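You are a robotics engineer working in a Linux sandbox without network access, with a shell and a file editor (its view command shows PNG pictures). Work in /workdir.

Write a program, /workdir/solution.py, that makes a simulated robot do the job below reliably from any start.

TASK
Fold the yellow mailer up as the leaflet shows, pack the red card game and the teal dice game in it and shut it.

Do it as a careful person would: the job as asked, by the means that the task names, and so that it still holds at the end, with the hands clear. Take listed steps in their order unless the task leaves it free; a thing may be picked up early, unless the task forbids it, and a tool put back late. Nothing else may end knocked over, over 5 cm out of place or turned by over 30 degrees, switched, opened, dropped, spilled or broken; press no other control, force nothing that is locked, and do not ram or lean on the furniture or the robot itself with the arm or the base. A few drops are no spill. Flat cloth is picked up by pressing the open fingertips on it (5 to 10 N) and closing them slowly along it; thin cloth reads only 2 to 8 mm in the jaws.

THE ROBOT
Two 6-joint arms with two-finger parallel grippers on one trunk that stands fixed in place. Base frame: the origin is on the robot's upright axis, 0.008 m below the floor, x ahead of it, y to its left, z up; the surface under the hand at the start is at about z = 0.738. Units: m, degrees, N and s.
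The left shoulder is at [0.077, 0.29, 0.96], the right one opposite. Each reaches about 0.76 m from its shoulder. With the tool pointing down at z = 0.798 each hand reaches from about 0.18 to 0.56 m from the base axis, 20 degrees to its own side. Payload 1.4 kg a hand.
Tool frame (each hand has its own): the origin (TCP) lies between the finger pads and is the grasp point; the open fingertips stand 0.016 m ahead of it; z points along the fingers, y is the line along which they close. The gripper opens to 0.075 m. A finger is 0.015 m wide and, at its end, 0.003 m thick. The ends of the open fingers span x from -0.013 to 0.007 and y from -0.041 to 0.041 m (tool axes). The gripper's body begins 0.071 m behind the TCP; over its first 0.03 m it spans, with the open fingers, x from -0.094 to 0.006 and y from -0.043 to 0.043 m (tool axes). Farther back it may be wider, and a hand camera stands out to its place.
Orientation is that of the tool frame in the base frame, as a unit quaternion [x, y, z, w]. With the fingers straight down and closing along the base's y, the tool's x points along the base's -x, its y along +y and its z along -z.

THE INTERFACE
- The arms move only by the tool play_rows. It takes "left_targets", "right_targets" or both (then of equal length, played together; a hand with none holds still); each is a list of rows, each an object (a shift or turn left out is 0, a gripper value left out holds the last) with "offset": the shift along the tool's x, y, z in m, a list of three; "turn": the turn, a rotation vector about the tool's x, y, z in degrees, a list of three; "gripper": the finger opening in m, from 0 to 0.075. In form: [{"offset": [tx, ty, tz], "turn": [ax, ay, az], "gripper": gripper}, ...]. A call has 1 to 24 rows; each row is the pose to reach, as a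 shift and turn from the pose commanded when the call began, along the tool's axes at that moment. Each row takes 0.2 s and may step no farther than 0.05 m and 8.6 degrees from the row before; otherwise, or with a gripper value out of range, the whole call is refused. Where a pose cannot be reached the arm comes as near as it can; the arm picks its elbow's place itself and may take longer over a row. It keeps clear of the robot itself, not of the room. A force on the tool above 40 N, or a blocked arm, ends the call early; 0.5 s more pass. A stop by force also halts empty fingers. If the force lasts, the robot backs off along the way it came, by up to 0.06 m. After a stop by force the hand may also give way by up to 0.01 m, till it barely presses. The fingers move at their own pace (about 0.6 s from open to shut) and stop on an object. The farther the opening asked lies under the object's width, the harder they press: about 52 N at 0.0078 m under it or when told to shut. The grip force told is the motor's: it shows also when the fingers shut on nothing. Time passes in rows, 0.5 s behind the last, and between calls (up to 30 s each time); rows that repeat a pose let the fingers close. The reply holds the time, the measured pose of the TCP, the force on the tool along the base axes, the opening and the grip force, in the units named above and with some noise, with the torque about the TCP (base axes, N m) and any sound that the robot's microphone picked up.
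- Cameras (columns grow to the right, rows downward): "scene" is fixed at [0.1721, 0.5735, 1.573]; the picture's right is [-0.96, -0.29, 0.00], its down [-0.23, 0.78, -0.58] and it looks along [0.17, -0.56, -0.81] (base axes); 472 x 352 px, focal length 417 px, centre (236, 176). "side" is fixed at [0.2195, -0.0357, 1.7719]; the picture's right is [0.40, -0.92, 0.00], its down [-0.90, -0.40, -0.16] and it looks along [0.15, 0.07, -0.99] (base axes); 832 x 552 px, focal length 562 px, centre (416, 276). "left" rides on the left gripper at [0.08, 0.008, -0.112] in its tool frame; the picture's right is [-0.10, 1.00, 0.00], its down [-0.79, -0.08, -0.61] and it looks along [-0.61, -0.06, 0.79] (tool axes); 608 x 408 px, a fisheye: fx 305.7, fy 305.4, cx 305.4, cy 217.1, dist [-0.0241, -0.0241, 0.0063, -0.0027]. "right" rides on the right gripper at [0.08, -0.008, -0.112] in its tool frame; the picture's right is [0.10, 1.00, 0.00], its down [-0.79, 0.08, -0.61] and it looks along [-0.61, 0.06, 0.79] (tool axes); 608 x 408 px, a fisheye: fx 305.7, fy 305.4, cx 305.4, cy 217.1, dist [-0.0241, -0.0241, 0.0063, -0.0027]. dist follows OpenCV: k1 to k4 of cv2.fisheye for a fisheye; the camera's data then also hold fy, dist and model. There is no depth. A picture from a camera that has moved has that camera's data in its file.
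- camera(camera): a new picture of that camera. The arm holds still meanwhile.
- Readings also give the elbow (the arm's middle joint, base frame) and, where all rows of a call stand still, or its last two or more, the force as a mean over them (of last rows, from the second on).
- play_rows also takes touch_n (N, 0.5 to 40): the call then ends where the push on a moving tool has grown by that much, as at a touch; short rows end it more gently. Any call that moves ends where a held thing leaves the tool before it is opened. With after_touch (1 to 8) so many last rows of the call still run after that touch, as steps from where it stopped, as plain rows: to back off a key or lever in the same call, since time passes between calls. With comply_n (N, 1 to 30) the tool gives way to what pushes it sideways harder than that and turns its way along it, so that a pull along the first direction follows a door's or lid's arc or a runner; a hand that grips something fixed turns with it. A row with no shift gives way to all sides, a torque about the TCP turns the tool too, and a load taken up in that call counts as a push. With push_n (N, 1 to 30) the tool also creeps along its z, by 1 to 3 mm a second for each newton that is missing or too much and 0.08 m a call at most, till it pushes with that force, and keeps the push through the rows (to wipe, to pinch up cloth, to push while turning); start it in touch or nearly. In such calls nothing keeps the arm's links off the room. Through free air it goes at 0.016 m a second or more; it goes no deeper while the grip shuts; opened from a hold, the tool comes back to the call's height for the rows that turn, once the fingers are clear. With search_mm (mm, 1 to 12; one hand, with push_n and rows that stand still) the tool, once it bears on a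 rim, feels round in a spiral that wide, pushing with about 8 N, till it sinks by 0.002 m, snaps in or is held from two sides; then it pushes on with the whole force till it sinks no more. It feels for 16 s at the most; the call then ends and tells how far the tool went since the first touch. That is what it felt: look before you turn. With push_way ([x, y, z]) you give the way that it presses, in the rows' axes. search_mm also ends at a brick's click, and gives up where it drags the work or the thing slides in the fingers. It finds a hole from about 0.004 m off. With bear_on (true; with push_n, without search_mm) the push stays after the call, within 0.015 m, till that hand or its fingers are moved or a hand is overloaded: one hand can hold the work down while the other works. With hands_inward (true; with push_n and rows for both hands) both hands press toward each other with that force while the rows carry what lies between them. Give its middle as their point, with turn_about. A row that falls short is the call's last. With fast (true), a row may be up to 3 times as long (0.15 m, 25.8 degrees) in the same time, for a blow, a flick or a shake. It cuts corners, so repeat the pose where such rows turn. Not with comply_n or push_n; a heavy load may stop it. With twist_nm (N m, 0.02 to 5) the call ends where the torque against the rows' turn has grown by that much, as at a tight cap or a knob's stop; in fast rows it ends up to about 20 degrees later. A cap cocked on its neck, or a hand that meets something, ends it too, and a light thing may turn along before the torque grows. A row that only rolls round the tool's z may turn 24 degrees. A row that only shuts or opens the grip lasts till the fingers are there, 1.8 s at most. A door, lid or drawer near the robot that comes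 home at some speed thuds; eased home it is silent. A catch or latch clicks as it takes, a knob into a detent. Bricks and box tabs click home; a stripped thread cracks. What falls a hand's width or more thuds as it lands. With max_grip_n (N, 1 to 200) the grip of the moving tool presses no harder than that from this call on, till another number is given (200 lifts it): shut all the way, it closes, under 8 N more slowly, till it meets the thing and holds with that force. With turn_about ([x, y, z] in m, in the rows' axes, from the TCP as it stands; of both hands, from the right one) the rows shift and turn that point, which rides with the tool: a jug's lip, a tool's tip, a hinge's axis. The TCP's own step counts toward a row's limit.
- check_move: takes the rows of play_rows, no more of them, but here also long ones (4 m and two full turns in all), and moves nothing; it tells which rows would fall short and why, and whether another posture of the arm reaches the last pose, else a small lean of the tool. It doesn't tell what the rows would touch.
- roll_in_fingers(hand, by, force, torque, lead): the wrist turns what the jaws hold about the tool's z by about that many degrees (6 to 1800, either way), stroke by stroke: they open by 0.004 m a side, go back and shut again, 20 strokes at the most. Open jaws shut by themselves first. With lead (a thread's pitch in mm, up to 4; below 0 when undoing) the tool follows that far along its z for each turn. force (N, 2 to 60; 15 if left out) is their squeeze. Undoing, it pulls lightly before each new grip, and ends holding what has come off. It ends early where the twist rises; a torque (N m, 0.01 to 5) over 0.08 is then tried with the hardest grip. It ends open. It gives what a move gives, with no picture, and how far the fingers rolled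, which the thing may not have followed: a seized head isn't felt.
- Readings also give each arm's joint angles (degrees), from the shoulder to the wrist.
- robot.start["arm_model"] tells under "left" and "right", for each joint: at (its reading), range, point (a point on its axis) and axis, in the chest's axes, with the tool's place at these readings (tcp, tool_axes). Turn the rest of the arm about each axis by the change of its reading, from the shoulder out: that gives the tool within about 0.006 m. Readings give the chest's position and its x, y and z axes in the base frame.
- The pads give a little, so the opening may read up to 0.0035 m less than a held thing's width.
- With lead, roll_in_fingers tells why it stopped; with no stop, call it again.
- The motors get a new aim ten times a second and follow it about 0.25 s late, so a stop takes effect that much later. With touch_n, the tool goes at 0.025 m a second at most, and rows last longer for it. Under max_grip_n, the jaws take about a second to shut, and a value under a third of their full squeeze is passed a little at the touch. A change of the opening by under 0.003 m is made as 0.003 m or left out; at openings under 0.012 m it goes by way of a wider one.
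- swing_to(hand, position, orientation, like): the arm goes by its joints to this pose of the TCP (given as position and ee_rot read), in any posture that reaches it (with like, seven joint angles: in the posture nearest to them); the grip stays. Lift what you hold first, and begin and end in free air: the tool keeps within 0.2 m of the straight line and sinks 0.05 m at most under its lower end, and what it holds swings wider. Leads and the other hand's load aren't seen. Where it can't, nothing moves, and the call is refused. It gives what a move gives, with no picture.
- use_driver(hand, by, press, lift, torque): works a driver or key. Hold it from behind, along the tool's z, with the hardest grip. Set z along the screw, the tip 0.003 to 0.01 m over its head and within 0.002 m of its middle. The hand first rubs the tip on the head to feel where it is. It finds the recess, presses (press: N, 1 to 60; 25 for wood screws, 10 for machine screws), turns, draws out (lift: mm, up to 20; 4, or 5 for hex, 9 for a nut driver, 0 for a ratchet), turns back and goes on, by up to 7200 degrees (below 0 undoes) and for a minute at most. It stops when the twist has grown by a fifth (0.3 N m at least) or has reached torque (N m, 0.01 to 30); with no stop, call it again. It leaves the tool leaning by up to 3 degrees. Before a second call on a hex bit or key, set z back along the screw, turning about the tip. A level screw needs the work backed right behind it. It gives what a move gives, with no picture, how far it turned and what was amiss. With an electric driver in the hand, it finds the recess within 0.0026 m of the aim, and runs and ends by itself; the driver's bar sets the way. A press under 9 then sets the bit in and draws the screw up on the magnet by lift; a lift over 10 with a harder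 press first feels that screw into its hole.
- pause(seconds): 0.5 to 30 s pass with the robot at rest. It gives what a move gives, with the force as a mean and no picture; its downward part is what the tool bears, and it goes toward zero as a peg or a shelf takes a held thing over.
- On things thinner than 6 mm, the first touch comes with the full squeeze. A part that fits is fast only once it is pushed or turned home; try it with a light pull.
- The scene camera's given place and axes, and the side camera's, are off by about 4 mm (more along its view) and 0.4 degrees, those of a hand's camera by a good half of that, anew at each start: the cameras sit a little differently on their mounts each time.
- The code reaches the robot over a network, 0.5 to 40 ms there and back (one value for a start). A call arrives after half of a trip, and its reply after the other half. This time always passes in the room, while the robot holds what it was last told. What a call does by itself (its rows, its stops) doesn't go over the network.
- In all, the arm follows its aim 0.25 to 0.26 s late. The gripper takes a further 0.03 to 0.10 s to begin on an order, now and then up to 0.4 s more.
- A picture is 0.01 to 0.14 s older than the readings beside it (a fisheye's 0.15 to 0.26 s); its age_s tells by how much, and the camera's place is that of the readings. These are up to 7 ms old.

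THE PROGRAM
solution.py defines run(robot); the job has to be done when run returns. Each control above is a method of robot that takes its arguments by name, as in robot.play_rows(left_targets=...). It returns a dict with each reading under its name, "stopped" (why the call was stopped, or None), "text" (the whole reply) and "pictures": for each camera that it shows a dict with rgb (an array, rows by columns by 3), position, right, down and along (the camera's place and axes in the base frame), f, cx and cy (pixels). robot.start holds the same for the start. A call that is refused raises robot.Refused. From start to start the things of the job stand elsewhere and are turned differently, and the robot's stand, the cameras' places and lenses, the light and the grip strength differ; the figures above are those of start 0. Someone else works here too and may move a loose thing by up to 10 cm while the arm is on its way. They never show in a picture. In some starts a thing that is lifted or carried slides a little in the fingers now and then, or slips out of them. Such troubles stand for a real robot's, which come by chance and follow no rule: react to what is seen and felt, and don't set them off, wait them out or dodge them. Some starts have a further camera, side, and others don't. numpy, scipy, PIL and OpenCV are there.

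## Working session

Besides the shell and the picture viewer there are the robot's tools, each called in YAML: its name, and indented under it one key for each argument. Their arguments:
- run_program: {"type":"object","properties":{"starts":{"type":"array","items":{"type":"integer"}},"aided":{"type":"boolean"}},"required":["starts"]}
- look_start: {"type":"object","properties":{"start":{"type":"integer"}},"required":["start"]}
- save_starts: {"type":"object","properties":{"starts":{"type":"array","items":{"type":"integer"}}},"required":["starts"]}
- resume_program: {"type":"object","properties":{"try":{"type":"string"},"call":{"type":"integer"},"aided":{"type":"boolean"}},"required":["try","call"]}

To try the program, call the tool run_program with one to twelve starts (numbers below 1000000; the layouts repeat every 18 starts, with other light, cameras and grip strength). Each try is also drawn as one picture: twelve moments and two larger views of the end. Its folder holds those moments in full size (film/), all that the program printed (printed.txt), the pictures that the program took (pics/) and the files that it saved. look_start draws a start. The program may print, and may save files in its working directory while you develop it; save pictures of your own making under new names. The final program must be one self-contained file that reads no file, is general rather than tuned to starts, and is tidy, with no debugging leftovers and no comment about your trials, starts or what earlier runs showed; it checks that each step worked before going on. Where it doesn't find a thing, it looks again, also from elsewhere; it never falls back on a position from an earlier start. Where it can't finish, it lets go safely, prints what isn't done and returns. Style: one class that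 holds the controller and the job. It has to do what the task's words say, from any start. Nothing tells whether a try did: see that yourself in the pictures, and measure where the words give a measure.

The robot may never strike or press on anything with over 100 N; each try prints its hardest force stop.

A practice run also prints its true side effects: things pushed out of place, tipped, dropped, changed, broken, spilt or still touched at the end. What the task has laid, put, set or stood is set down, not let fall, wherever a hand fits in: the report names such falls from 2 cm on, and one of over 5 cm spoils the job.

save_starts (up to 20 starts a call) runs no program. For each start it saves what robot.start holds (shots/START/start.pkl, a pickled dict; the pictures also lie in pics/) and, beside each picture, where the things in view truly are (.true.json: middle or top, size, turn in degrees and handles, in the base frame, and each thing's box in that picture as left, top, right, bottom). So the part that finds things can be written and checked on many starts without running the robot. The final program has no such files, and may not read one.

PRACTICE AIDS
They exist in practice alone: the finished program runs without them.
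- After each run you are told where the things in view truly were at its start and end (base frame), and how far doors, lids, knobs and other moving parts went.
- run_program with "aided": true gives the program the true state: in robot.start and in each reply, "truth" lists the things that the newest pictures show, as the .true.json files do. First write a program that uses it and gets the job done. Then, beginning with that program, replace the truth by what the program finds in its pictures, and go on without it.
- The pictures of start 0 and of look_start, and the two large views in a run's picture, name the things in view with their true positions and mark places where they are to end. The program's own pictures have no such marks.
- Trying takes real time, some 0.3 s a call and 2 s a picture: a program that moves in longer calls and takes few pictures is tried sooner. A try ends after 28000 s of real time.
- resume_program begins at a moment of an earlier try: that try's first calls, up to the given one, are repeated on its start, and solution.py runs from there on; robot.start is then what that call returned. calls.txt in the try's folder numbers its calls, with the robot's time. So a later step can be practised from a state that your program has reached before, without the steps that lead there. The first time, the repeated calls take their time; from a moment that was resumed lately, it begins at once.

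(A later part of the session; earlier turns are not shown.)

```bash
cd /workdir && cat src/p3_vis.py
```

```text
    # ---- Seeing the mailer

    def snap(self, *sides):
        """Pictures from these hands, once the arms have rested for longer than a picture is old."""
        self.wait(0.5)
        for side in sides:
            self.learn_lag(side, 0.25)
        return [self.shoot(side) for side in sides]

    def shoot(self, side):
        """A picture from a hand camera, with its corrected pose, its yellow parts and the robot masked out."""
        lens = self.robot.camera(camera=HAND[side])['pictures'][HAND[side]]
        given = pose(np.c_[lens['right'], lens['down'], lens['along']], 1000 * np.asarray(lens['position']))
        given[:3, :3] = Rotation.from_matrix(given[:3, :3]).as_matrix()
        mount = np.linalg.inv(self.read_tool(side)) @ given
        view = {'lens': lens, 'mount': mount, 'joints': self.read_joints(side),
                'pose': self.tool(side) @ nudged(mount, self.error[side][11:])}
        red, green, blue = cv2.split(cv2.GaussianBlur(lens['rgb'].astype(np.float32), (0, 0), 0.8) + 4)
        view['red'] = (red - green) / np.sqrt(red) * (green - blue < 0.22 * (red - blue)) * (blue < 0.9 * red)
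        view['teal'] = (green - red) / np.sqrt(green) * (np.abs(blue - green) < 0.8 * (green - red))
        view['yellow'] = ramp(1 - blue / green, 0.4, 0.52) * ramp(green / red, 0.55, 0.63)
        view['chroma'] = green - blue
        view['shade'] = np.log(red + green)
        view['hidden'] = self.robot_mask(view, side)
        return view

    def robot_mask(self, view, owner):
        """Where the hands and the other arm stand in a hand camera's picture, or its lens shows nothing."""
        lens = view['lens']
        mask = np.ones(lens['rgb'].shape[:2], np.uint8)
        cv2.circle(mask, (int(lens['cx']), int(lens['cy'])), int(0.94 * lens['f']), 0, -1)
        for side in HAND:
            parts = hand_parts(side, self.read_gap(side))
            parts = [carry(self.tool(side), part) for part in (parts[:-1] if side == owner else parts)]
            if side != owner:
                joints = arm_chain(side, self.read_joints(side))[1]
                joints.append(joints[-1] + 85 * unit((joints[-1] - joints[0]) * [1, 1, 0]))
                around = 52 * np.r_[np.eye(3), -np.eye(3)]
                parts += [np.r_[a + around, b + around] for a, b in zip(joints, joints[1:])]
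            for part in parts:
                points = (part[:, None] + part[None]).reshape(-1, 3) / 2
                points = points[unit(points - view['pose'][:3, 3]) @ view['pose'][:3, 2] > 0.1]
                if len(points):
                    cv2.fillConvexPoly(mask, cv2.convexHull(project(view, points).astype(np.int32)), 1)
        return cv2.dilate(mask, np.ones((17, 17), np.uint8)).astype(np.float32)

    @staticmethod
    def visible_rims(view, poses, chosen=slice(None)):
        """The samples of the panels' rims that should show as edges in a view."""
        panel, eye = RIM_PANEL[chosen], view['pose'][:3, 3]
        axes = poses[panel, :3, :3]
        place = np.einsum('nij,nj->ni', axes, RIM_PLACE[chosen]) + poses[panel, :3, 3]
        outward, face = np.einsum('nij,nj->ni', axes, RIM_OUTWARD[chosen]), axes[:, :, 2]
        across = unit(np.cross(place - eye, np.cross(face, outward)))
        across *= np.sign((across * outward).sum(1, keepdims=True))
        distance = np.linalg.norm(place - eye, axis=1)
        inner, inner_reach = first_hit(poses, eye, unit(place - 2 * across - eye))
        outer, outer_reach = first_hit(poses, eye, unit(place + 3.5 * across - eye))
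        parallel = np.abs((poses[outer, :3, 2] * face).sum(1)) > 0.9
        keep = (inner == panel) & ((outer < 0) | (~parallel & (outer_reach > distance - 8)))
        place = place + face * np.sign(((eye - place) * face).sum(1, keepdims=True)) * CARD / 2
        pixel = project(view, place)
        keep &= sample(view['hidden'], pixel, 1.0) < 0.5
        place, across, pixel = place[keep], across[keep], pixel[keep]
        along = unit(project(view, place + np.cross(face, outward)[keep]) - pixel)
        normal = along[:, ::-1] * [1, -1]
        scale = ((project(view, place + across) - pixel) * normal).sum(1)
        return {'panel': panel[keep], 'place': place, 'across': across, 'pixel': pixel, 'scale': np.abs(scale),
                'normal': normal * np.sign(scale)[:, None], 'outline': outer[keep] < 0}

    @staticmethod
    def edge_strength(view, rims, span):
        """How much like the expected edge the picture looks at each half pixel across each rim sample."""
        offsets = np.arange(-span - 3, span + 3.1, 0.5)
        pixels = rims['pixel'][:, None] + offsets[:, None] * rims['normal'][:, None]
        yellow, chroma, shade = (sample(view[key], pixels) for key in ('yellow', 'chroma', 'shade'))
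        seen = sample(view['hidden'], pixels, 1.0) < 0.5
        inside, outside = yellow[:, :-12], yellow[:, 12:]
        drop = (chroma[:, 3:-9] - chroma[:, 9:-3]) / (np.maximum(chroma, 0).max(1, keepdims=True) + 10)
        outline = np.maximum(drop, 0) * inside * (1 - outside)
        inner = np.tanh(5 * np.abs(shade[:, 3:-9] - shade[:, 9:-3])) * inside * outside
        return offsets[6:-6], np.where(rims['outline'][:, None], outline, inner) * seen[:, :-12] * seen[:, 12:]

    def align(self, views, state, spread, slack, spans, chosen=slice(None)):
        """Fit the mailer's state, and the views' poses, to the edges in the pictures.

        spread and slack say how far the state and a view's pose may be off; spans are the pixels searched
        in each pass. Gives the state, and for each view its fitted pose, that pose's weight and the rims.
        """
        free = np.flatnonzero(spread)
        prior = 1 / np.r_[spread[free], np.tile(slack, len(views))] ** 2
        change, fitted, results = np.zeros(len(prior)), state.copy(), []
        for span in spans:
            poses, pivots, axes = panel_poses(fitted)
            rows, misses, weights, results = [], [], [], []
            for k, view in enumerate(views):
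                own = slice(len(free) + 6 * k, len(free) + 6 * k + 6)
                view = dict(view, pose=nudged(view['pose'], change[own]))
                rims = self.visible_rims(view, poses, chosen)
                offsets, strength = self.edge_strength(view, rims, span)
                best = (strength * np.exp(-0.5 * (offsets / span) ** 2)).argmax(1)
                near = strength ** 2 * (np.abs(offsets - offsets[best][:, None]) < 1.1) + 1e-12
                rims['miss'] = near @ offsets / near.sum(1)
                rims['found'] = strength[np.arange(len(best)), best] > 0.25
                push = rims['across'] * rims['scale'][:, None]
                swings = np.radians(np.einsum('npi,ni->np', np.cross(axes, rims['place'][:, None] - pivots), push))
                row = np.zeros((len(push), len(prior)))
                row[:, :len(free)] = np.c_[push, swings * MOVED_BY[rims['panel']]][:, free]
                row[:, own] = -np.c_[push, np.radians(np.cross(rims['place'] - view['pose'][:3, 3], push))]
                rows.append(row)
                misses.append(rims['miss'])
                weights.append(rims['found'] * np.where(rims['outline'], 0.5, 0.1))
                results.append({'own': own, 'rims': rims})
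            rows, misses, weights = np.vstack(rows), np.concatenate(misses), np.concatenate(weights)
            step = np.zeros(len(prior))
            for width in span * np.array([0.6, 0.4, 0.25, 0.25]):
                weighted = rows.T * weights / (1 + ((misses - rows @ step) / width) ** 2) ** 2 * min(1, 5 / span)
                step = np.linalg.solve(weighted @ rows + np.diag(prior), weighted @ misses - prior * change)
            change += step
            fitted[free] = state[free] + change[:len(free)]
            for view, result in zip(views, results):
                own = result['own']
                result.update(pose=nudged(view['pose'], change[own]), weight=weighted[own] @ rows[:, own])
        return fitted, results

    @staticmethod
    def agreement(results, panels=None, within=1.5):
        """The share of the expected edge samples that lie on an edge in the pictures, and their number."""
        hits = []
        for rims in (result['rims'] for result in results):
            counted = rims['outline'] if panels is None else np.isin(rims['panel'], [NAMES.index(p) for p in panels])
            hits += list((rims['found'] & (np.abs(rims['miss']) < within))[counted])
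        return sum(hits) / max(len(hits), 1), sum(hits)

    def evidence(self, views, state, chosen=slice(None)):
        """How many more of the chosen rim samples lie on an edge in the pictures than beside one."""
        poses, total = panel_poses(state)[0], 0.0
        for view in views:
            rims = self.visible_rims(view, poses, chosen)
            offsets, strength = self.edge_strength(view, rims, 3)
            found = ramp((strength * np.exp(-0.5 * (offsets / 3) ** 2)).max(1), 0.1, 0.4)
            total += np.where(rims['outline'], found - 0.55, 0.6 * (found - 0.45)).sum()
        return total

    def search_near(self, views, state, chosen):
        """Shift and turn the mailer to where the pictures are yellow inside its outline and not outside."""
        shifts = np.stack(np.meshgrid(*[np.arange(-126, 127, 7.0)] * 2, [0.0]), -1).reshape(-1, 1, 3)
        yaws, centre = np.arange(-44, 45, 4), state[:3]
        scores = np.zeros((len(yaws), len(shifts)))
        for view in views:
            rims = self.visible_rims(dict(view, hidden=0 * view['hidden']), panel_poses(state)[0], chosen)
            place, across = (rims[key][rims['outline']][::3] for key in ('place', 'across'))
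            yellow = cv2.GaussianBlur((view['yellow'] - 0.5) * (1 - view['hidden']), (0, 0), 2.5)
            for score, yaw in zip(scores, yaws):
                for way in (1, -1):
                    points = (place - 7 * way * across - centre) @ turn(Z, -yaw) + centre
                    score += way * sample(yellow, project(view, points + shifts)).sum(1)
        best, found = np.unravel_index(scores.argmax(), scores.shape), state.copy()
        found[:4] += np.r_[shifts[best[1], 0], yaws[best[0]]]
        return found

    def measure(self, views, expected):
        """The mailer's state in these views, and how well it fits them. expected has the folds that were worked on."""
        hoped, spread = self.state.copy(), np.r_[20, 20, 0, 8, np.zeros(len(FOLD))]
        hoped[[FOLD[name] for name in expected]] = list(expected.values())
        moved = {name: MOVED_BY[RIM_PANEL, NAMES.index(name)] for name in NAMES if name in expected}
        still = ~np.any([np.zeros(len(RIM_PANEL)), *moved.values()], 0)
        state, results = self.align(views, hoped, spread, VIEW_SLACK, (25, 16, 10, 6, 4, 3), still)
        if self.agreement(results)[0] < 0.7:
            other = self.align(views, self.search_near(views, hoped, still), spread, VIEW_SLACK, (10, 6, 4, 3), still)
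            state, results = max((state, results), other, key=lambda fit: self.agreement(fit[1])[1])
        fitted = [dict(view, pose=result['pose']) for view, result in zip(views, results)]
        if expected:
            state = max((state + (hoped - self.state) * share for share in np.linspace(0, -1, 16)),
                        key=lambda trial: self.evidence(fitted, trial, ~still))
        for name, chosen in moved.items():
            ends, fold = sorted((self.state[FOLD[name]], expected[name])), np.eye(len(state))[FOLD[name]]
            changes = [0] if 'top' in name else np.arange(ends[0] - 45, ends[1] + 36, 3.0) - state[FOLD[name]]
            state += fold * max(changes, key=lambda by: self.evidence(fitted, state + by * fold, chosen) - abs(by) / 15)
        spread[4:] = [6 if name in expected else 2.5 for name in FOLD]
        state, results = self.align(views, state, spread, VIEW_SLACK, (8, 6, 4, 3, 3))
        return state, self.agreement(results)[0]

    def patches(self, view, colour):
        """Patches of a game's colour and size, as points at its mid height; ever paler ones, since glare bleaches it."""
        grid = np.stack(np.meshgrid(np.arange(100, 800, 1.5), np.arange(-700, 700, 1.5), [self.state[2] + 12]), -1)[:, :, 0]
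        strength = sample(view[colour] * (1 - view['hidden']), project(view, grid))
        for least in (4.8, 3.6, 2.6, 1.8):
            mask = cv2.morphologyEx((strength > least).astype(np.uint8), cv2.MORPH_CLOSE, np.ones((5, 5)))
            _, blobs, stats, _ = cv2.connectedComponentsWithStats(cv2.morphologyEx(mask, cv2.MORPH_OPEN, np.ones((3, 3))))
            yield from (grid[blobs == k] for k, area in enumerate(stats[:, cv2.CC_STAT_AREA]) if 400 < area < 6000)

    def sight_game(self, view, colour):
        """A game's pose, its size as it lies and the misfit of its outline in mm; None if the view doesn't show it."""
        def misfit(x, size):
            corners = carry(pose(turn(Z, x[2]), [x[0], x[1], floor + size[2] / 2]), CUBE * size) - eye
            shadow = eye + corners * (rim[0, 2] - eye[2]) / corners[:, 2:]
            beyond = (shadow @ ways.T).max(0) - (rim * ways).sum(1) - 1.5
            return np.where(covered, np.minimum(beyond, 0), beyond)

        eye, fits = view['pose'][:3, 3], []
        ways = np.c_[np.transpose(polar(1, np.arange(0, 360, 10))), np.zeros(36)]
        for points in self.patches(view, colour):
            rim = points[(points @ ways.T).argmax(0)]
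            outside = rim + 6 * ways - eye
            covered = sample(view['hidden'], project(view, eye + outside), 1.0) > 0.1
            covered |= first_hit(panel_poses(self.state)[0], eye, unit(outside))[1] < np.linalg.norm(outside, axis=1)
            floor = self.state[2] + CARD * self.in_tray(points.mean(0))
            for order, doubt in (((0, 1, 2), 0), ((0, 2, 1), 1), ((1, 2, 0), 1.5)):
                size = np.take(GAMES[colour], order)
                for yaw in (0, 60, 120):
                    fit = least_squares(misfit, [*points.mean(0)[:2], yaw], method='lm', args=(size,), ftol=1e-3)
                    fits.append({'pose': pose(turn(Z, fit.x[2]), [*fit.x[:2], floor + size[2] / 2]), 'size': size,
                                 'misfit': np.sqrt(2 * fit.cost / len(ways)) + doubt + 6 * covered.mean()})
        return min((fit for fit in fits if fit['misfit'] < 6), key=lambda fit: fit['misfit'], default=None)

    def in_tray(self, points, margin=0.0):
        local = carry(np.linalg.inv(self.frame), points)[..., :2]
        return bool(np.all(np.abs(local) < np.array([HALF_DEPTH, WING_HINGE]) - margin))

    def search_table(self, views, state):
        """Place the mailer, folded as in state, where the pictures show yellow over the table."""
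        cell = 6.0
        grid = np.stack(np.meshgrid(np.arange(-200, 1000, cell), np.arange(-750, 750, cell), [state[2]],
                                    indexing='ij'), -1)[:, :, 0]
        evidence = np.zeros(grid.shape[:2], np.float32)
        for view in views:
            pixels = project(view, grid)
            evidence += (2 * sample(view['yellow'], pixels) - 1) * (sample(view['hidden'], pixels, 1.0) < 0.5)
        patch = np.stack(np.meshgrid(*[np.arange(-52, 53) * cell] * 2, [0.0], indexing='ij'), -1)[:, :, 0]
        best, found = -np.inf, state.copy()
        for yaw in range(-180, 180, 3):
            flat = np.clip(patch @ turn(Z, yaw) * 2 + 640, 0, 1279).astype(int)
            shape = (CHART[flat[..., 0], flat[..., 1]] >= 0).astype(np.float32)
            _, score, _, (column, row) = cv2.minMaxLoc(cv2.matchTemplate(evidence, shape, cv2.TM_CCORR))
            if score > best:
                best, found[:3], found[3] = score, grid[row + 52, column + 52], yaw
        return found

    def sight_blank(self, view):
        """The camera's pose as the flat blank's outline tells it, or None if that outline isn't seen."""
        _, results = self.align([view], self.state, np.zeros(len(self.state)), np.r_[25, 25, 25, 5, 5, 5],
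                                (45, 45, 35, 25, 18, 12, 8, 5, 3, 3))
        share, count = self.agreement(results)
        if share < 0.6 or count < 70:
            return None
        floor = np.diag([0.7, 0.7, 0.7, 0.17, 0.17, 0.17]) ** 2
        doubt = np.linalg.inv(results[0]['weight'] + 1e-6 * np.eye(6)) + floor
        return {'joints': view['joints'], 'mount': view['mount'], 'weight': np.linalg.cholesky(np.linalg.inv(doubt)).T,
                'seen': np.linalg.inv(self.frame) @ results[0]['pose']}

    @staticmethod
    def sight_fingers(views):
        """A corner of each open fingertip, and the pixel where it shows in the hand's own pictures."""
        zoom, view, found = 4, dict(views[0], pose=views[0]['mount']), []
        chroma = np.mean([one['chroma'] for one in views], 0)
        for jaw in (1, -1):
            outline = np.array([(6, 37.7, 16), (6, 40.4, 16), (6, 43.8, -6), (-27, 37.8, -6), (-5, 37.8, 16)])
            pixels = project(view, outline * [1, jaw, 1])
            shape = np.ones((24 * zoom, 28 * zoom), np.float32)
            cv2.fillPoly(shape, [np.round((pixels - pixels[0] + [14, 8]) * zoom).astype(np.int32)], 0)
            window = cv2.resize(cv2.getRectSubPix(chroma, (80, 80), pixels[0].tolist()), None, fx=zoom, fy=zoom)
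            _, score, _, place = cv2.minMaxLoc(cv2.matchTemplate(window, shape, cv2.TM_CCOEFF_NORMED))
            if score > 0.85:
                found.append((view, outline[0] * [1, jaw, 1], pixels[0] + (np.array(place) + 0.5) / zoom - [26, 32]))
        return found

    def fit_arms(self, sightings, fingertips=()):
        """Find both arms' errors and the blank's place from the cameras' poses over the blank."""
        def unpack(x):
            return {side: ARM_ERROR + part * ARM_SPREAD for side, part in zip(HAND, np.split(x[4:], 2))}

        def misfit(x):
            error, frame, out = unpack(x), mailer_frame(x), [x[4:]]
            for side, (view, corner, pixel) in fingertips:
                out.append((project(dict(view, pose=nudged(view['mount'], error[side][11:])), corner) - pixel) / 0.5)
            for side, one in sightings:
                camera = true_tool(side, one['joints'], error[side]) @ nudged(one['mount'], error[side][11:])
                out.append(one['weight'] @ difference(camera, frame @ one['seen']))
            return np.concatenate(out)

        start = np.concatenate([self.state[:4]] + [(self.error[side] - ARM_ERROR) / ARM_SPREAD for side in HAND])
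        result = least_squares(misfit, start, method='lm', ftol=1e-4)
        self.state[:4], self.error = result.x[:4], unpack(result.x)
        return np.sqrt(np.mean(result.fun[-6 * len(sightings):].reshape(-1, 6) ** 2, axis=1))

    def take_views(self, sights):
        """Bring each hand's camera to an eye point, facing a subject (both in the base frame), and take pictures."""
        paths = {}
        for side, sight in sights.items():
            clear = unloaded(self.target(side))
            clear[1:3] = np.maximum(clear[1:3], 110)
            paths[side] = [clear, viewpoint(*carry(np.linalg.inv(self.frame), sight) * [1, side, 1])]
        self.go(paths, step=40)
        if self.astray:
            for side in HAND:
                self.swing(side, self.target(side))
            self.astray = False
        return self.snap(*sights)

    def look(self, expected=None):
        """Measure the mailer anew, also from elsewhere if it isn't as expected."""
        expected, views = expected or {}, []
        x, y, table = self.state[:3]
        poses = panel_poses(self.state)[0][RIM_PANEL]
        middle = (np.einsum('nij,nj->ni', poses[:, :3, :3], RIM_PLACE) + poses[:, :3, 3]).mean(0)
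        before, beside, above = (max(x - 135, 245), 240), (x - 5, 280), (x - 40, 200)
        for eyes in ((before, beside), (beside, before), (above, above)):
            views += self.take_views({side: ([ahead, y / 2 + side * across, table + 285], middle)
                                      for side, (ahead, across) in zip(HAND, eyes)})
            state, agreement = self.measure(views, expected)
            for side in HAND:
                if state[FOLD['outer', side]] > 80:
                    state[[FOLD[name, side] for name in LATCHED]] = list(LATCHED.values())
            surprise = max((abs(state[FOLD[name]] - angle) for name, angle in expected.items()), default=0)
            if agreement > 0.62 and (surprise < 25 or len(views) > 2):
                self.state = state
                return views
        raise RuntimeError('the mailer was not recognised')

    def find_games(self, *colours):
        """Look over the table, beginning where the games were last seen, until each of these is found."""
        table = self.state[2]
        known = [self.games.pop(colour)['pose'][:3, 3] for colour in colours if colour in self.games]
        spots = [(x, abs(y)) for x, y, _ in known] + [(480, 320), (400, 420), (560, 400), (520, 200), (420, 60)]
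        for x, y in spots:
            for view in self.take_views({side: ([max(x - 130, 260), side * (y + 290) / 2, table + 290], [x, side * y, table])
                                         for side in HAND}):
                for colour in colours:
                    seen = [game for game in (self.sight_game(view, colour), self.games.get(colour)) if game]
                    if seen:
                        self.games[colour] = min(seen, key=lambda game: game['misfit'])
            if all(colour in self.games and self.games[colour]['misfit'] < 3.5 for colour in colours):
                return
        if not all(colour in self.games for colour in colours):
            raise RuntimeError('a game was not found')
```

```bash
cd /workdir && cat src/p4_job.py
```

```text
    # ---- The job

    def find_blank(self):
        """Look down on the table from one place after another until the flat blank is found."""
        for side in HAND:
            self.swing(side, at(390, 150, 240, tilt=15, pitch=15, gap=OPEN))
        for ahead, across in ((390, 0), (450, 0), (390, 110), (390, -110)):
            self.state[:4] = 0, 0, TABLE_GUESS, 0
            self.go({side: [at(ahead, 140 + side * across, 230, tilt=15, pitch=15, gap=OPEN)] for side in HAND})
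            views = dict(zip(HAND, self.snap(*HAND)))
            self.state = self.search_table(views.values(), self.state)
            sightings = [(side, self.sight_blank(view)) for side, view in views.items()]
            if all(one for _, one in sightings):
                self.fit_arms(sightings)
                return sightings
        raise RuntimeError('the flat mailer was not found')

    def calibrate(self):
        """View the flat blank from several sides to learn where each hand truly is."""
        for _ in range(3):
            sightings, views = self.find_blank(), {side: [] for side in HAND}
            centre = [np.clip(self.state[0], 310, 390), np.clip(self.state[1], -70, 70), self.state[2]]
            for point in (at(130, 130, 110, 5, 20, 0, OPEN), at(60, 110, 100, 45, 25, -25, OPEN),
                          at(20, 140, 90, 10, 5, 65, OPEN), at(90, 110, 110, 60, 5, 75, OPEN),
                          at(10, 120, 70, 35, 15, 30, OPEN), at(110, 140, 80, 30, 0, -20, OPEN)):
                self.go({side: [waypoint_of(side, self.frame, tool_at(side, pose(origin=centre), point), OPEN)]
                         for side in HAND})
                for side, view in zip(HAND, self.snap(*HAND)):
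                    views[side].append(view)
                    sightings.append((side, self.sight_blank(view)))
            sightings = [(side, one) for side, one in sightings if one]
            misfit = self.fit_arms(sightings, [(side, tip) for side in HAND for tip in self.sight_fingers(views[side])])
            if len(sightings) >= 12 and misfit.max() < 4:
                return
        raise RuntimeError('the hands could not be calibrated on the blank')

    def hold(self, side, point=at(25, 20, CARD, 38, 20, 90)):
        """Pin the mailer to the table, by the middle of its floor unless another place is given."""
        self.pin = standing(point) + pushing(w=-20)
        self.hover({side: self.pin})
        self.land({side: self.pin})

    def park(self, side):
        aside = tool_at(side, pose(origin=[0, self.state[1] / 2, self.state[2]]), at(360, 280, 150, 25, 10, 60))
        self.go({side: [waypoint_of(side, self.frame, aside, OPEN)]}, step=40)

    def nick(self, side, anchor, width, angle):
        """Get a panel off the table: one finger stands on its crease, the other nips its edge and carries it up."""
        def rocked(by):
            return np.r_[turned(anchor, anchor[:3], Y if anchor[7] > 0 else X, by)[:8], anchor[8:]]

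        anchor = standing(anchor) + at(0, 0, 0, gap=min(width + 8, OPEN), force=(3 * (anchor[4] > 0), -3 * (anchor[3] > 0), -18))
        self.park(-side)
        self.hover({side: rocked(-3.2)})
        self.land({side: rocked(-3.2)})
        self.play({side: [(self.command[side], width - 4)] * 2}, max_grip_n=15)
        anchor[:2], anchor[6] = self.where(side, anchor[7])[:2], self.read_gap(side)
        self.gap[side] = anchor[6]
        self.go({side: [rocked(-3.2)]})
        self.grip(15, side)
        self.go({side: [rocked(angle / 2), rocked(angle)]}, step=5)
        self.wait(2.5)
        self.go({side: [rocked(16)]})
        self.gripping.clear()
        self.go({side: [unloaded(rocked(16)) + at(0, 0, 0, gap=12)]}, max_grip_n=200)
        self.rise(side, height=50)

    def slide(self, goal):
        """Drag the mailer to another place and turn (x, y, yaw), with the fingertips on its floor or its side walls."""
        floor = standing(at(35 if self.angle('back') < 60 else 5, 66, CARD, 35, 4, 85, force=-8 * Z))
        presses = {side: floor for side in HAND if self.angle('outer', side) < 80}
        if presses:
            self.hover(presses)
            self.land(presses)
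        for side in HAND.keys() - presses:
            self.hold_rim(side, 9)
        grips = {side: np.r_[self.where(side)[:2], self.target(side)[2:]] for side in HAND}
        self.state[[0, 1, 3]] = goal
        for drag in (3.5, 4.2, 5, 6):
            ways = {side: (grip - self.where(side))[:2] for side, grip in grips.items()}
            if max(map(np.linalg.norm, ways.values())) < 4:
                break
            ends = {side: grips[side] + pushing(*drag * way / max(np.linalg.norm(way), 9)) for side, way in ways.items()}
            self.go({side: [np.r_[self.target(side)[:8], end[8:]], end] for side, end in ends.items()}, step=8)
        self.rise(*HAND)

    def make_room(self, ahead, *sides):
        """Bring the mailer this far ahead, in reach of both hands and with these sides well clear of the games."""
        def cost(place):
            x, y, yaw = place
            total = ((x - ahead) / 13) ** 2 + (y / 45) ** 2 + ((yaw - y / 12) / 5) ** 2
            for game in self.games.values():
                corners = (carry(game['pose'], CUBE * game['size']) - [x, y, 0]) @ turn(Z, yaw)
                side = LEFT if game['pose'][1, 3] > self.state[1] else RIGHT
                if self.angle('outer', side) < 80:
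                    total += (max(SIDE_TIP + (42 if side in sides else 10) - (side * corners[:, 1]).min(), 0) / 6) ** 2
            return total

        for _ in range(3):
            goal = min(((ahead, y, y / 12) for y in range(-130, 131, 5)), key=cost)
            if cost(self.state[[0, 1, 3]]) < cost(goal) + 1.5:
                return
            self.slide(goal)
            self.look()

    def lift_lid(self, side):
        """With a finger under the wing that has been bent up, raise the lid and the back wall a first time."""
        def under(a):
            return swung(fork + at(0, 0, 0, pitch=-18 * ramp(a, 30, 90), force=(0, -0.5, 2.2 * ramp(a, 0, 25))), 'back', a, 0.3)

        fork = standing(at(195, 103, 1.5, 57, 20, gap=50, finger=1))
        self.hold(-side, at(16, 30, CARD, 42, np.interp(self.state[0], (260, 360), (6, 20)), 90))
        self.hover({side: fork + at(0, 37, 0)}, 50)
        self.go({side: [fork + at(0, 37, 14), fork + at(0, 35, 1), fork + pushing(v=-1)]}, step=8)
        self.bend(side, under, 0, 92, 36, 22)
        self.go({side: [self.target(side, 1) + at(-12, 55, 16)]}, step=15)
        self.rise(-side)

    def crease_back(self, side):
        """Raise the lid, pinch it and press the back wall far over the floor while the lid leans away."""
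        def under(a, across=80.0):
            radius, tilt, gap = blend(a, {45: (112, 68, 70), 82: (100, 60, 34)})
            force = np.interp(a, (rest, rest + 45), (0, 210)) / radius * Z
            return swung(at(HALF_DEPTH + radius, across, -4 * ramp(-a, -90, -45), tilt, 0, a, gap, 1, force), 'back', a)

        def pinched(a, lean=None, gap=CARD, out=0.0):
            lean = np.interp(a, (90, 108, 163), (90, 102, 96)) if lean is None else lean
            ahead, down = blend(a, {90: (2.5, 6), 115: (3, 11), 135: (2.5, 11), 151: (2, 18), 163: (2, 20)})
            point = at(HALF_DEPTH, 80 + out, 101.5 + 0.58 * out, 60, 0, 90, gap)
            point = swung(swung(swung(point, 'back', -90, 1), 'lid', lean - a, 1), 'back', a, 1)
            return point + at(0, 0, higher, force=(-ahead, 0, -down))

        rest, higher = self.angle('back') + 0.43 * self.angle('lid'), 0.0
        self.hold(-side, at(20, 186, CARD, 38, 0, 90, OPEN))
        self.hover({side: under(rest - 8, 165)})
        self.go({side: [under(rest - 8, 165), under(rest - 8)]}, step=15)
        if not self.bend(side, under, rest - 8, 82, stride=22):
            raise RuntimeError('the back wall would not rise')
        self.go({side: [unloaded(pinched(90, gap=34))]})
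        self.grip(40, side)
        if self.read_gap(side) < 1.2:
            raise RuntimeError('the lid was missed')
        higher = self.where(side)[2] - pinched(90)[2]
        self.bend(side, pinched, 90, 163, stride=10, dwell=1.5)
        self.go({side: [unloaded(pinched(a, 60 + a / 4)) for a in (150, 135, 120, 108)]}, step=10)
        self.gripping.clear()
        self.go({side: [unloaded(pinched(92, 72, 55, out)) for out in (0, 95)]}, step=12)
        self.rise(-side)

    def crease_front(self, side):
        """Bend the front wall so far over the floor that it springs back to upright."""
        def against(a):
            upright = ramp(a, 15, 85)
            effort = np.interp(a, (rest, rest + 25, 128, 140), (0, 4, 4, 12))
            force = effort * (Z + X * np.tan(np.radians(np.clip(85 - a, 12, 55))))
            point = swung(at(-123 + 8 * upright, 26, -3 * upright, 45, 12, 90, force=force), 'front', a)
            return point + at(-4, 0, -3) * (1 - upright)

        rest = max(self.angle('front'), 11)
        self.hold(-side, at(25, 30, CARD, 42, 20, 90))
        self.hover({side: against(rest) + at(-14, 0, 0)})
        self.go({side: [against(rest) + at(-14, 0, 14), against(rest) + at(-10, 0, 0), against(rest)]}, step=10)
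        self.bend(side, against, rest, 143, 78, 10, dwell=5)
        self.go({side: [self.target(side) + at(-10, 0, 40)]})
        self.rise(-side)

    def crease_back_ear(self, side):
        """Bend a back ear far in, in two strokes, so that it stays along the floor's edge."""
        def against(a):
            flat = at(78, EAR_HINGE + 46, -5, force=1.5 * ramp(a, rest, rest + 15) * Z)
            return swung(swung(flat, 'back ear', a), 'back', 85) + at(13 * ramp(rest - a, 5, 25) * (rest < 0), 0, 0)

        rest = self.angle('back ear', side)
        self.hold(-side)
        if rest < 40:
            self.stroke(side, lambda a: against(a) + at(0, 0, 0, *blend(a, {-50: (46, 1), 0: (44, -5), 45: (50, -3), 100: (48, 30)})),
                        rest - 25, 105, 50)
            rest = 50
        self.stroke(side, lambda a: against(a) + at(0, 0, 0, np.interp(a, (90, 150), (38, 45)), 22, 90), rest - 20, 170, 70)
        self.square(side, 'back')

    def crease_front_ear(self, side):
        """Bend a front ear far in with one finger, while the other one backs the wall."""
        def against(a):
            flat = at(-79 - 5 * ramp(a, 20, 80), EAR_HINGE + 45, -3.5, force=1.5 * ramp(a, rest, rest + 15) * Z)
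            point = swung(swung(flat, 'front ear', a), 'front', 87)
            gap = max(point[0] + np.interp(a, (100, 140), (80, 69)), 0)
            tilt, pitch = blend(a, {10: (34, 16), 65: (45, 7), 160: (47, 3)})
            return point + at(3 - 6 * ramp(a, 0, 180), 0, 0, tilt, pitch, 90, gap, 1)

        rest = self.angle('front ear', side)
        self.hold(-side)
        self.stroke(side, against, rest - 28, 170, 65)
        self.square(side, 'front')

    def stroke(self, side, path, first, last, back):
        """Reach in from the side, bend a panel along its path, and leave outward and upward."""
        def outside(point, up):
            return unloaded(point) + at(0, 172 - point[1], up)

        self.hover({side: outside(path(first), 0)})
        self.go({side: [outside(path(first), 15), path(first)]}, step=12)
        self.bend(side, path, first, last, back, 16)
        self.go({side: [outside(self.target(side), 30), outside(self.target(side), 55)]})

    def square(self, side, wall):
        """Push the front or back wall upright again after the work on its ear has left it leaning out."""
        point = at(-102, 66, -4, 45, 12, 90) if wall == 'front' else at(97, 78, -6, 66, -3)
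        if self.angle('outer', -side) < 80:
            self.stroke(side, lambda a: swung(point + pushing(w=1.8 * ramp(a, 70, 88)), wall, a), 52, 94, 68)
        self.rise(-side, height=80)

    def roll_wall(self, side):
        """Raise a side wall, roll its inner half over the ears and seat its tabs.

        The wall's narrow top has to fold fully for the tabs to go in. So past upright the finger presses
        close to it and pulls along; a wall that has sprung back first has its top pressed down.
        """
        def against(a):
            outer, top, place, tilt, pitch, push, pull = blend(a, {
                10: (0, 0, 206, 38, 0, 0.5, -0.5), 55: (16, 6, 197, 54, 0, 1.2, -0.9),
                110: (62, 8, 179, 45, 15, 1.7, -1.3), 132: (86, 8, 174, 37, 20, 2.2, -1.3),
                146: (90, 15, 174, 30, 24, 5, 2), 190: (90, 55, 174, 15, 26, 6, 3),
                232: (90, 97, 176, 5, 26, 5, 4), 250: (90, 97, 198, 0, 26, 3.2, 2)})
            point = at(-4, place, -3, force=(0, pull, push))
            point = swung(swung(swung(point, 'inner', a - outer - top), 'top', top), 'outer', outer)
            return point + at(0, 0, 0, tilt, pitch, 0, 31 * ramp(a, 45, 100), -1)

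        rest = self.angle('outer', side)
        self.hold(-side)
        if rest < 25:
            under = standing(np.r_[-4, 205, 1, against(10)[3:]])
            self.hover({side: under + at(0, 23, 0)}, 50)
            self.go({side: [under + at(0, 23, 14), under + at(0, 22, 0), under + pushing(v=-0.5)]}, step=8)
            if not (self.steer(side, map(against, (25, 45, 65, 85, 105, 118, 124, 125))) and self.bend(side, against, 132, 250, stride=7)):
                raise RuntimeError('a side wall would not roll over')
        self.seat_tabs(side)
        self.rise(-side, height=80)

    def seat_tabs(self, side):
        """Pinch the rolled wall flat, then ease the pinch and stroke out and down, so that the tabs drop into their slots."""
        self.clicks, pinch = 0, at(self.where(side)[0], 90, 19, 0, 24)
        self.go({side: [pinch + at(0, 0, 0, gap=self.gap[side])]})
        for gap in (9.8, 10.6, 9.5):
            with contextlib.suppress(RuntimeError):
                self.jaws(gap - 3.2, side)
                self.jaws(gap, side)
                self.go({side: [pinch + at(0, 0, -depth, gap=gap, force=(0, 7.5, -depth)) for depth in (0, 13)],
                         -side: [self.pin + pushing(v=5)]}, step=6)
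            self.go({side: [pinch + at(0, 0, -9, gap=gap)], -side: [self.pin]})
            if self.clicks:
                break
            self.go({side: [pinch + at(0, 0, 0, gap=16)]})
        self.jaws(30, side)
        self.go({side: [at(-30, 88, 80, 0, 26, 0, 30), at(-40, 150, 110, 15, 20, 0, 30)]}, step=12)

    def press_tabs(self, side):
        """Press on the top of a wall that stands, until its tabs have clicked home."""
        if self.clicks < 2:
            self.hold_rim(side, 12)
            for _ in range(3):
                if self.clicks < 2:
                    self.go({side: [self.target(side, -1) + pushing(w=-5)]}, step=6)
            self.rise(side, height=25)

    def pinch(self, side, grasp, lid):
        """Take a flap of the lid between the pads, and bring the lid to this angle. grasp is for an upright lid."""
        held = turned(grasp, *LID_CREASE, lid)
        entry = np.r_[turned(grasp, *LID_CREASE, self.angle('lid'))[:3], held[3:]]
        self.go({side: [withdrawn(entry, 110, 70), withdrawn(entry, 60, 70)]})
        self.go({side: [withdrawn(entry, 0, 70)]}, step=12)
        self.grip(45, side)
        if self.read_gap(side) < 1.2:
            raise RuntimeError('a flap of the lid was missed')
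        self.go({side: [held]}, step=10)
        self.state[FOLD['lid']] = lid

    def let_go(self, side, gap=40.0, distance=70.0):
        self.jaws(gap, side)
        self.go({side: [withdrawn(self.target(side), distance)]}, step=15)

    def crease_wing(self, side):
        """Turn a wing in, then squeeze it almost flat against the lid, so that it springs back to square."""
        def against(a):
            point = turned(at(67, 120, 137, 68, 0, 90, force=-3.5 * ramp(a, 48, 105) * X), *WING_CREASE, a, 0)
            gap = np.interp(a, (95, 130), (78, 69)) - point[0]
            return turned(np.r_[point[:6], max(gap, 26), -1, 0, point[9:]], *LID_CREASE, -4)

        tuck, wing = at(64, 48, 203, 65, 0, 90, CARD, force=-2 * Z), at(64, 96, 133, 60, 0, 90, CARD)
        rest = self.angle('wing', side)
        self.pinch(-side, tuck + at(0, 0, 0, pitch=2, yaw=4), -4)
        if rest < 42:
            self.pinch(side, turned(wing, *WING_CREASE, rest), -4)
            self.go({side: [turned(turned(wing, *WING_CREASE, a), *LID_CREASE, -4) for a in (45, 70, 90, 108, 85, 62)]})
            self.let_go(side)
        self.go({side: [withdrawn(against(20), 45) - at(30, 0, 0), withdrawn(against(20), 30), against(20)]})
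        wipe = [against(a) for a in range(30, 151, 10)]
        self.go({side: wipe, -side: [self.target(-side) + pushing(v=point[9]) for point in wipe]}, step=7)
        self.jaws(10, side)
        self.jaws(OPEN, side)
        free = turned(at(72, 55, 137, 68, 0, 90, OPEN, 1), *LID_CREASE, -4)
        self.go({side: [free, withdrawn(free, 110)]}, step=15)
        self.go({-side: [unloaded(turned(tuck, *LID_CREASE, -15, 0.6))]}, step=10)
        self.let_go(-side)

    def hold_rim(self, side, force=17.0):
        """Pin the tray by the top of a side wall: the lower finger feels for the wall, the upper one presses."""
        rim = at(-15, 88, 71, 72, 8, 0, 20, -1)
        self.go({side: [rim + at(0, 55, 30), rim + at(0, 20, 0)]})
        self.settle(side)
        self.go({side: [rim, rim + at(0, 0, -7), rim + at(0, 0, -7, force=-force * Z)]}, step=6)

    def crease_tuck(self, side):
        """Turn the tuck flap forward while the lid leans back under it."""
        tuck = at(64, -12, 203, 55, 0, 90, CARD)
        self.hold_rim(-side)
        self.pinch(side, tuck, 0)
        self.go({side: [turned(turned(tuck, *TUCK_CREASE, a), *LID_CREASE, lid)
                        for a, lid in ((30, -6), (60, -18), (85, -28), (105, -38), (128, -48), (100, -36), (76, -22))]})
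        self.let_go(side)
        self.rise(-side, height=25)

    def shut_lid(self, side):
        """Draw the lid down by its tuck, pinch that in with the fingers astride its crease, and press the lid home."""
        def on_lid(lid, press):
            return turned(at(HALF_DEPTH + 2, -38, HEIGHT + 83, 25, 0, 90, 0, 1, -press * X), *LID_CREASE, lid, 0)

        def on_tuck(lid, tuck, astride=False):
            normal = (40 * ramp(tuck, rest - 2, rest + 4) + 2.5 * max(tuck - rest, 0)) / 32
            lever, across = polar(LID_LENGTH, tuck)
            torque = 190 * ramp(lid, start - 10, start + 45) * (normal > 0) - normal * (32 + lever)
            point = at(HALF_DEPTH + 2, -38, HEIGHT + LID_LENGTH + 36 - 4 * ramp(lid, 0, 45),
                       force=(-normal, 0, 0 if astride else torque / across))
            point = turned(turned(point, *TUCK_CREASE, tuck, 0), *LID_CREASE, lid, 0)
            if not astride:
                return point + at(0, 0, 0, *blend(lid, {0: (42, 22), 25: (34, 22), 55: (25, 5)}), 90, 58, -1)
            other = on_lid(lid, max(torque, 0) / 83)
            span, _, climb = (other - point)[:3] / [1, 1, np.cos(np.radians(25))]
            return point + at(0, 0, 0, 25, np.degrees(np.arctan2(climb, span)), 90, np.hypot(span, climb), -1, other[8:])

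        rest, start = self.angle('tuck'), self.angle('lid')
        self.hold_rim(-side)
        above = on_tuck(start, rest - 30)
        self.go({side: [above + at(-20, 150, 30), above + at(0, 0, 25), above]})
        self.settle(side, within=2)
        course = [on_tuck(start, rest)] + [on_tuck(lid, rest + 20) for lid in np.arange(54, start + 2, -8)[::-1]]
        course += [on_tuck(*angles, True) for angles in ((55, 92), (55, 102), (56, 112), (58, 120), (62, 122), (66, 122), (70, 120))]
        if not self.steer(side, course):
            raise RuntimeError('the tuck could not be steered in')
        for lid, press, pitch, gap in ((72, 3.5, 10, 52), (80, 4.5, 0, OPEN), (90, 5, 0, OPEN), (90, 13, 0, OPEN)):
            self.go({side: [on_lid(lid, press) + at(0, 0, 0, pitch=pitch, gap=gap)]}, step=6)
        self.rise(side, height=110)
        self.rise(-side)

    def grasp_for(self, side, game):
        """The waypoint at which a hand takes a game across its narrow way, with its wrist least twisted."""
        options = []
        for half in (0, 180):
            lying = game['pose'] @ pose(turn(Z, half))
            options.append(tool_at(side, lying, at(0, 0, max(5 - game['size'][2] / 2, game['size'][2] / 2 - 19), pitch=28)))
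        return waypoint_of(side, self.frame, min(options, key=lambda tool: abs(arm_joints(side, tool)[5] + 10)), OPEN)

    def pack(self, colour):
        """Take a game, looking at it again on the way, and set it down in its half of the tray."""
        self.find_games(colour)
        game = self.games[colour]
        side = LEFT if game['pose'][1, 3] > self.state[1] else RIGHT
        taken = [carry(np.linalg.inv(self.frame), self.games[other]['pose'][:3, 3])[1] for other in self.packed - {colour}]
        half = -np.sign(taken[0]) if taken else side
        self.park(-side)
        for _ in range(4):
            self.hover({side: self.grasp_for(side, game)}, 70 + game['size'][2])
            game, before = self.sight_game(*self.snap(side), colour), game
            if game is None:
                raise RuntimeError('a game is no longer where it was')
            if np.linalg.norm(game['pose'][:3, 3] - before['pose'][:3, 3]) < 8:
                break
        grasp = self.grasp_for(side, game)
        self.go({side: [grasp + at(0, 0, 35)]}, step=15)
        self.settle(side, within=2)
        self.go({side: [grasp]}, step=8)
        if self.where(side)[2] > grasp[2] + 9:
            raise RuntimeError('the fingers came down on a game')
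        self.grip(14, side)
        grasp[6] = self.read_gap(side)
        bed = at(4, 33 * half * side, grasp[2] + CARD, 0, 28, 0, grasp[6])
        beside = np.r_[-15, np.clip(grasp[1], bed[1], 190), bed[2] + 75, (grasp[3:] + 2 * bed[3:]) / 3]
        for point in (grasp + at(0, 0, 78), beside, bed + at(-4, 0, 75), bed + at(-4, 0, 40), bed + at(0, 0, 6)):
            if abs(self.read_gap(side) - game['size'][1]) > 7:
                raise RuntimeError('a game is not in the fingers')
            self.go({side: [point]}, step=12)
            self.settle(side, within=3)
        self.go({side: [bed, bed + pushing(w=-3), bed]}, step=5)
        self.jaws(bed[6] + 11, side)
        self.rise(side, height=85)

    def check_games(self):
        """Look into the tray, and note which games lie flat in it, clear of the wings' and the tuck's way."""
        view, = self.take_views({self.near: carry(self.frame, [(-35, 25 * self.near, 270), (10, 0, 20)])})
        for colour in GAMES:
            game = self.sight_game(view, colour)
            self.packed.discard(colour)
            if game:
                self.games[colour] = game
                if game['size'][2] < HEIGHT - CARD and self.in_tray(carry(game['pose'], CUBE * game['size']) - self.frame[:3, 0] * 6, 4):
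                    self.packed.add(colour)

    def insist(self, what, done, action, expected):
        """Do a step and look at what came of it, until it is done."""
        for _ in range(5):
            if done():
                return
            try:
                action()
            except (RuntimeError, self.robot.Refused):
                self.back_off()
            self.look(expected)
            if what in GAMES:
                self.check_games()
        if not done():
            raise RuntimeError(f'no success with {what}')

    def fold(self, least, expected, action, *arguments):
        """Repeat an action until the first of the expected folds has reached the least angle."""
        name = next(iter(expected))
        self.insist(name, lambda: self.state[FOLD[name]] >= least, lambda: action(*arguments), expected)

    def raise_ends(self):
        """Raise the front and back walls.

        The flat blank reaches from the table's edge almost to the leaflet. So it is pushed farther back only once
        its lid is up, and its front edge is nipped well inside or beyond the table's edge.
        """
        start = self.state[0]
        self.ahead = max(385, start - 52)
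        if start > 415:
            self.make_room(self.ahead, *HAND)
        side = LEFT if carry(self.frame, [230, 0, 0])[1] > 0 else RIGHT
        for _ in range(3):
            if self.angle('back') < 22:
                self.fold(10, {('wing', side): 17}, self.nick, side, at(197, 75, CARD, pitch=36, finger=-1), 57, 42)
                self.fold(22, {'back': 33, 'lid': 0, ('wing', side): 19}, self.lift_lid, side)
        self.make_room(max(self.ahead, start + 45) if start < 368 else min(self.ahead, start - 35), *HAND)
        near = LEFT if self.state[1] > 0 else RIGHT
        self.fold(9, {'front': 17}, self.nick, near, at(-56, 50, CARD, 24, 0, 90, finger=1), 67, 44)
        self.make_room(self.ahead, *HAND)
        self.fold(80, {'front': 88, ('front ear', LEFT): -19, ('front ear', RIGHT): -19}, self.crease_front, -near)
        self.fold(74, {'back': 86, 'lid': -26, ('back ear', LEFT): -37, ('back ear', RIGHT): -37, ('wing', near): 7},
                  self.crease_back, near)

    def raise_sides(self):
        for side in HAND:
            self.fold(9, {('inner', side): 18}, self.nick, side, at(-10, 149, CARD, pitch=17, finger=-1), 66, 44)
        near = LEFT if self.state[1] > 0 else RIGHT
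        for side in (-near, near):
            self.make_room(self.ahead, side)
            self.fold(72, {('back ear', side): 87, 'back': 88, 'lid': -26}, self.crease_back_ear, side)
            self.fold(72, {('front ear', side): 87, 'front': 88}, self.crease_front_ear, side)
            self.fold(80, {(name, side): LATCHED[name] for name in ('outer', 'top', 'inner')}, self.roll_wall, side)
            self.press_tabs(side)

    def pack_games(self):
        self.make_room(self.ahead)
        for colour in GAMES:
            self.insist(colour, lambda: colour in self.packed, lambda: self.pack(colour), {})

    def close(self):
        for side in HAND:
            self.fold(76, {('wing', side): 88, 'lid': -18, 'tuck': 6}, self.crease_wing, side)
        near = LEFT if self.state[1] > 0 else RIGHT
        self.fold(45, {'tuck': 62, 'lid': -20}, self.crease_tuck, near)
        self.fold(80, {'lid': 90, 'tuck': 90}, self.shut_lid, near)
```

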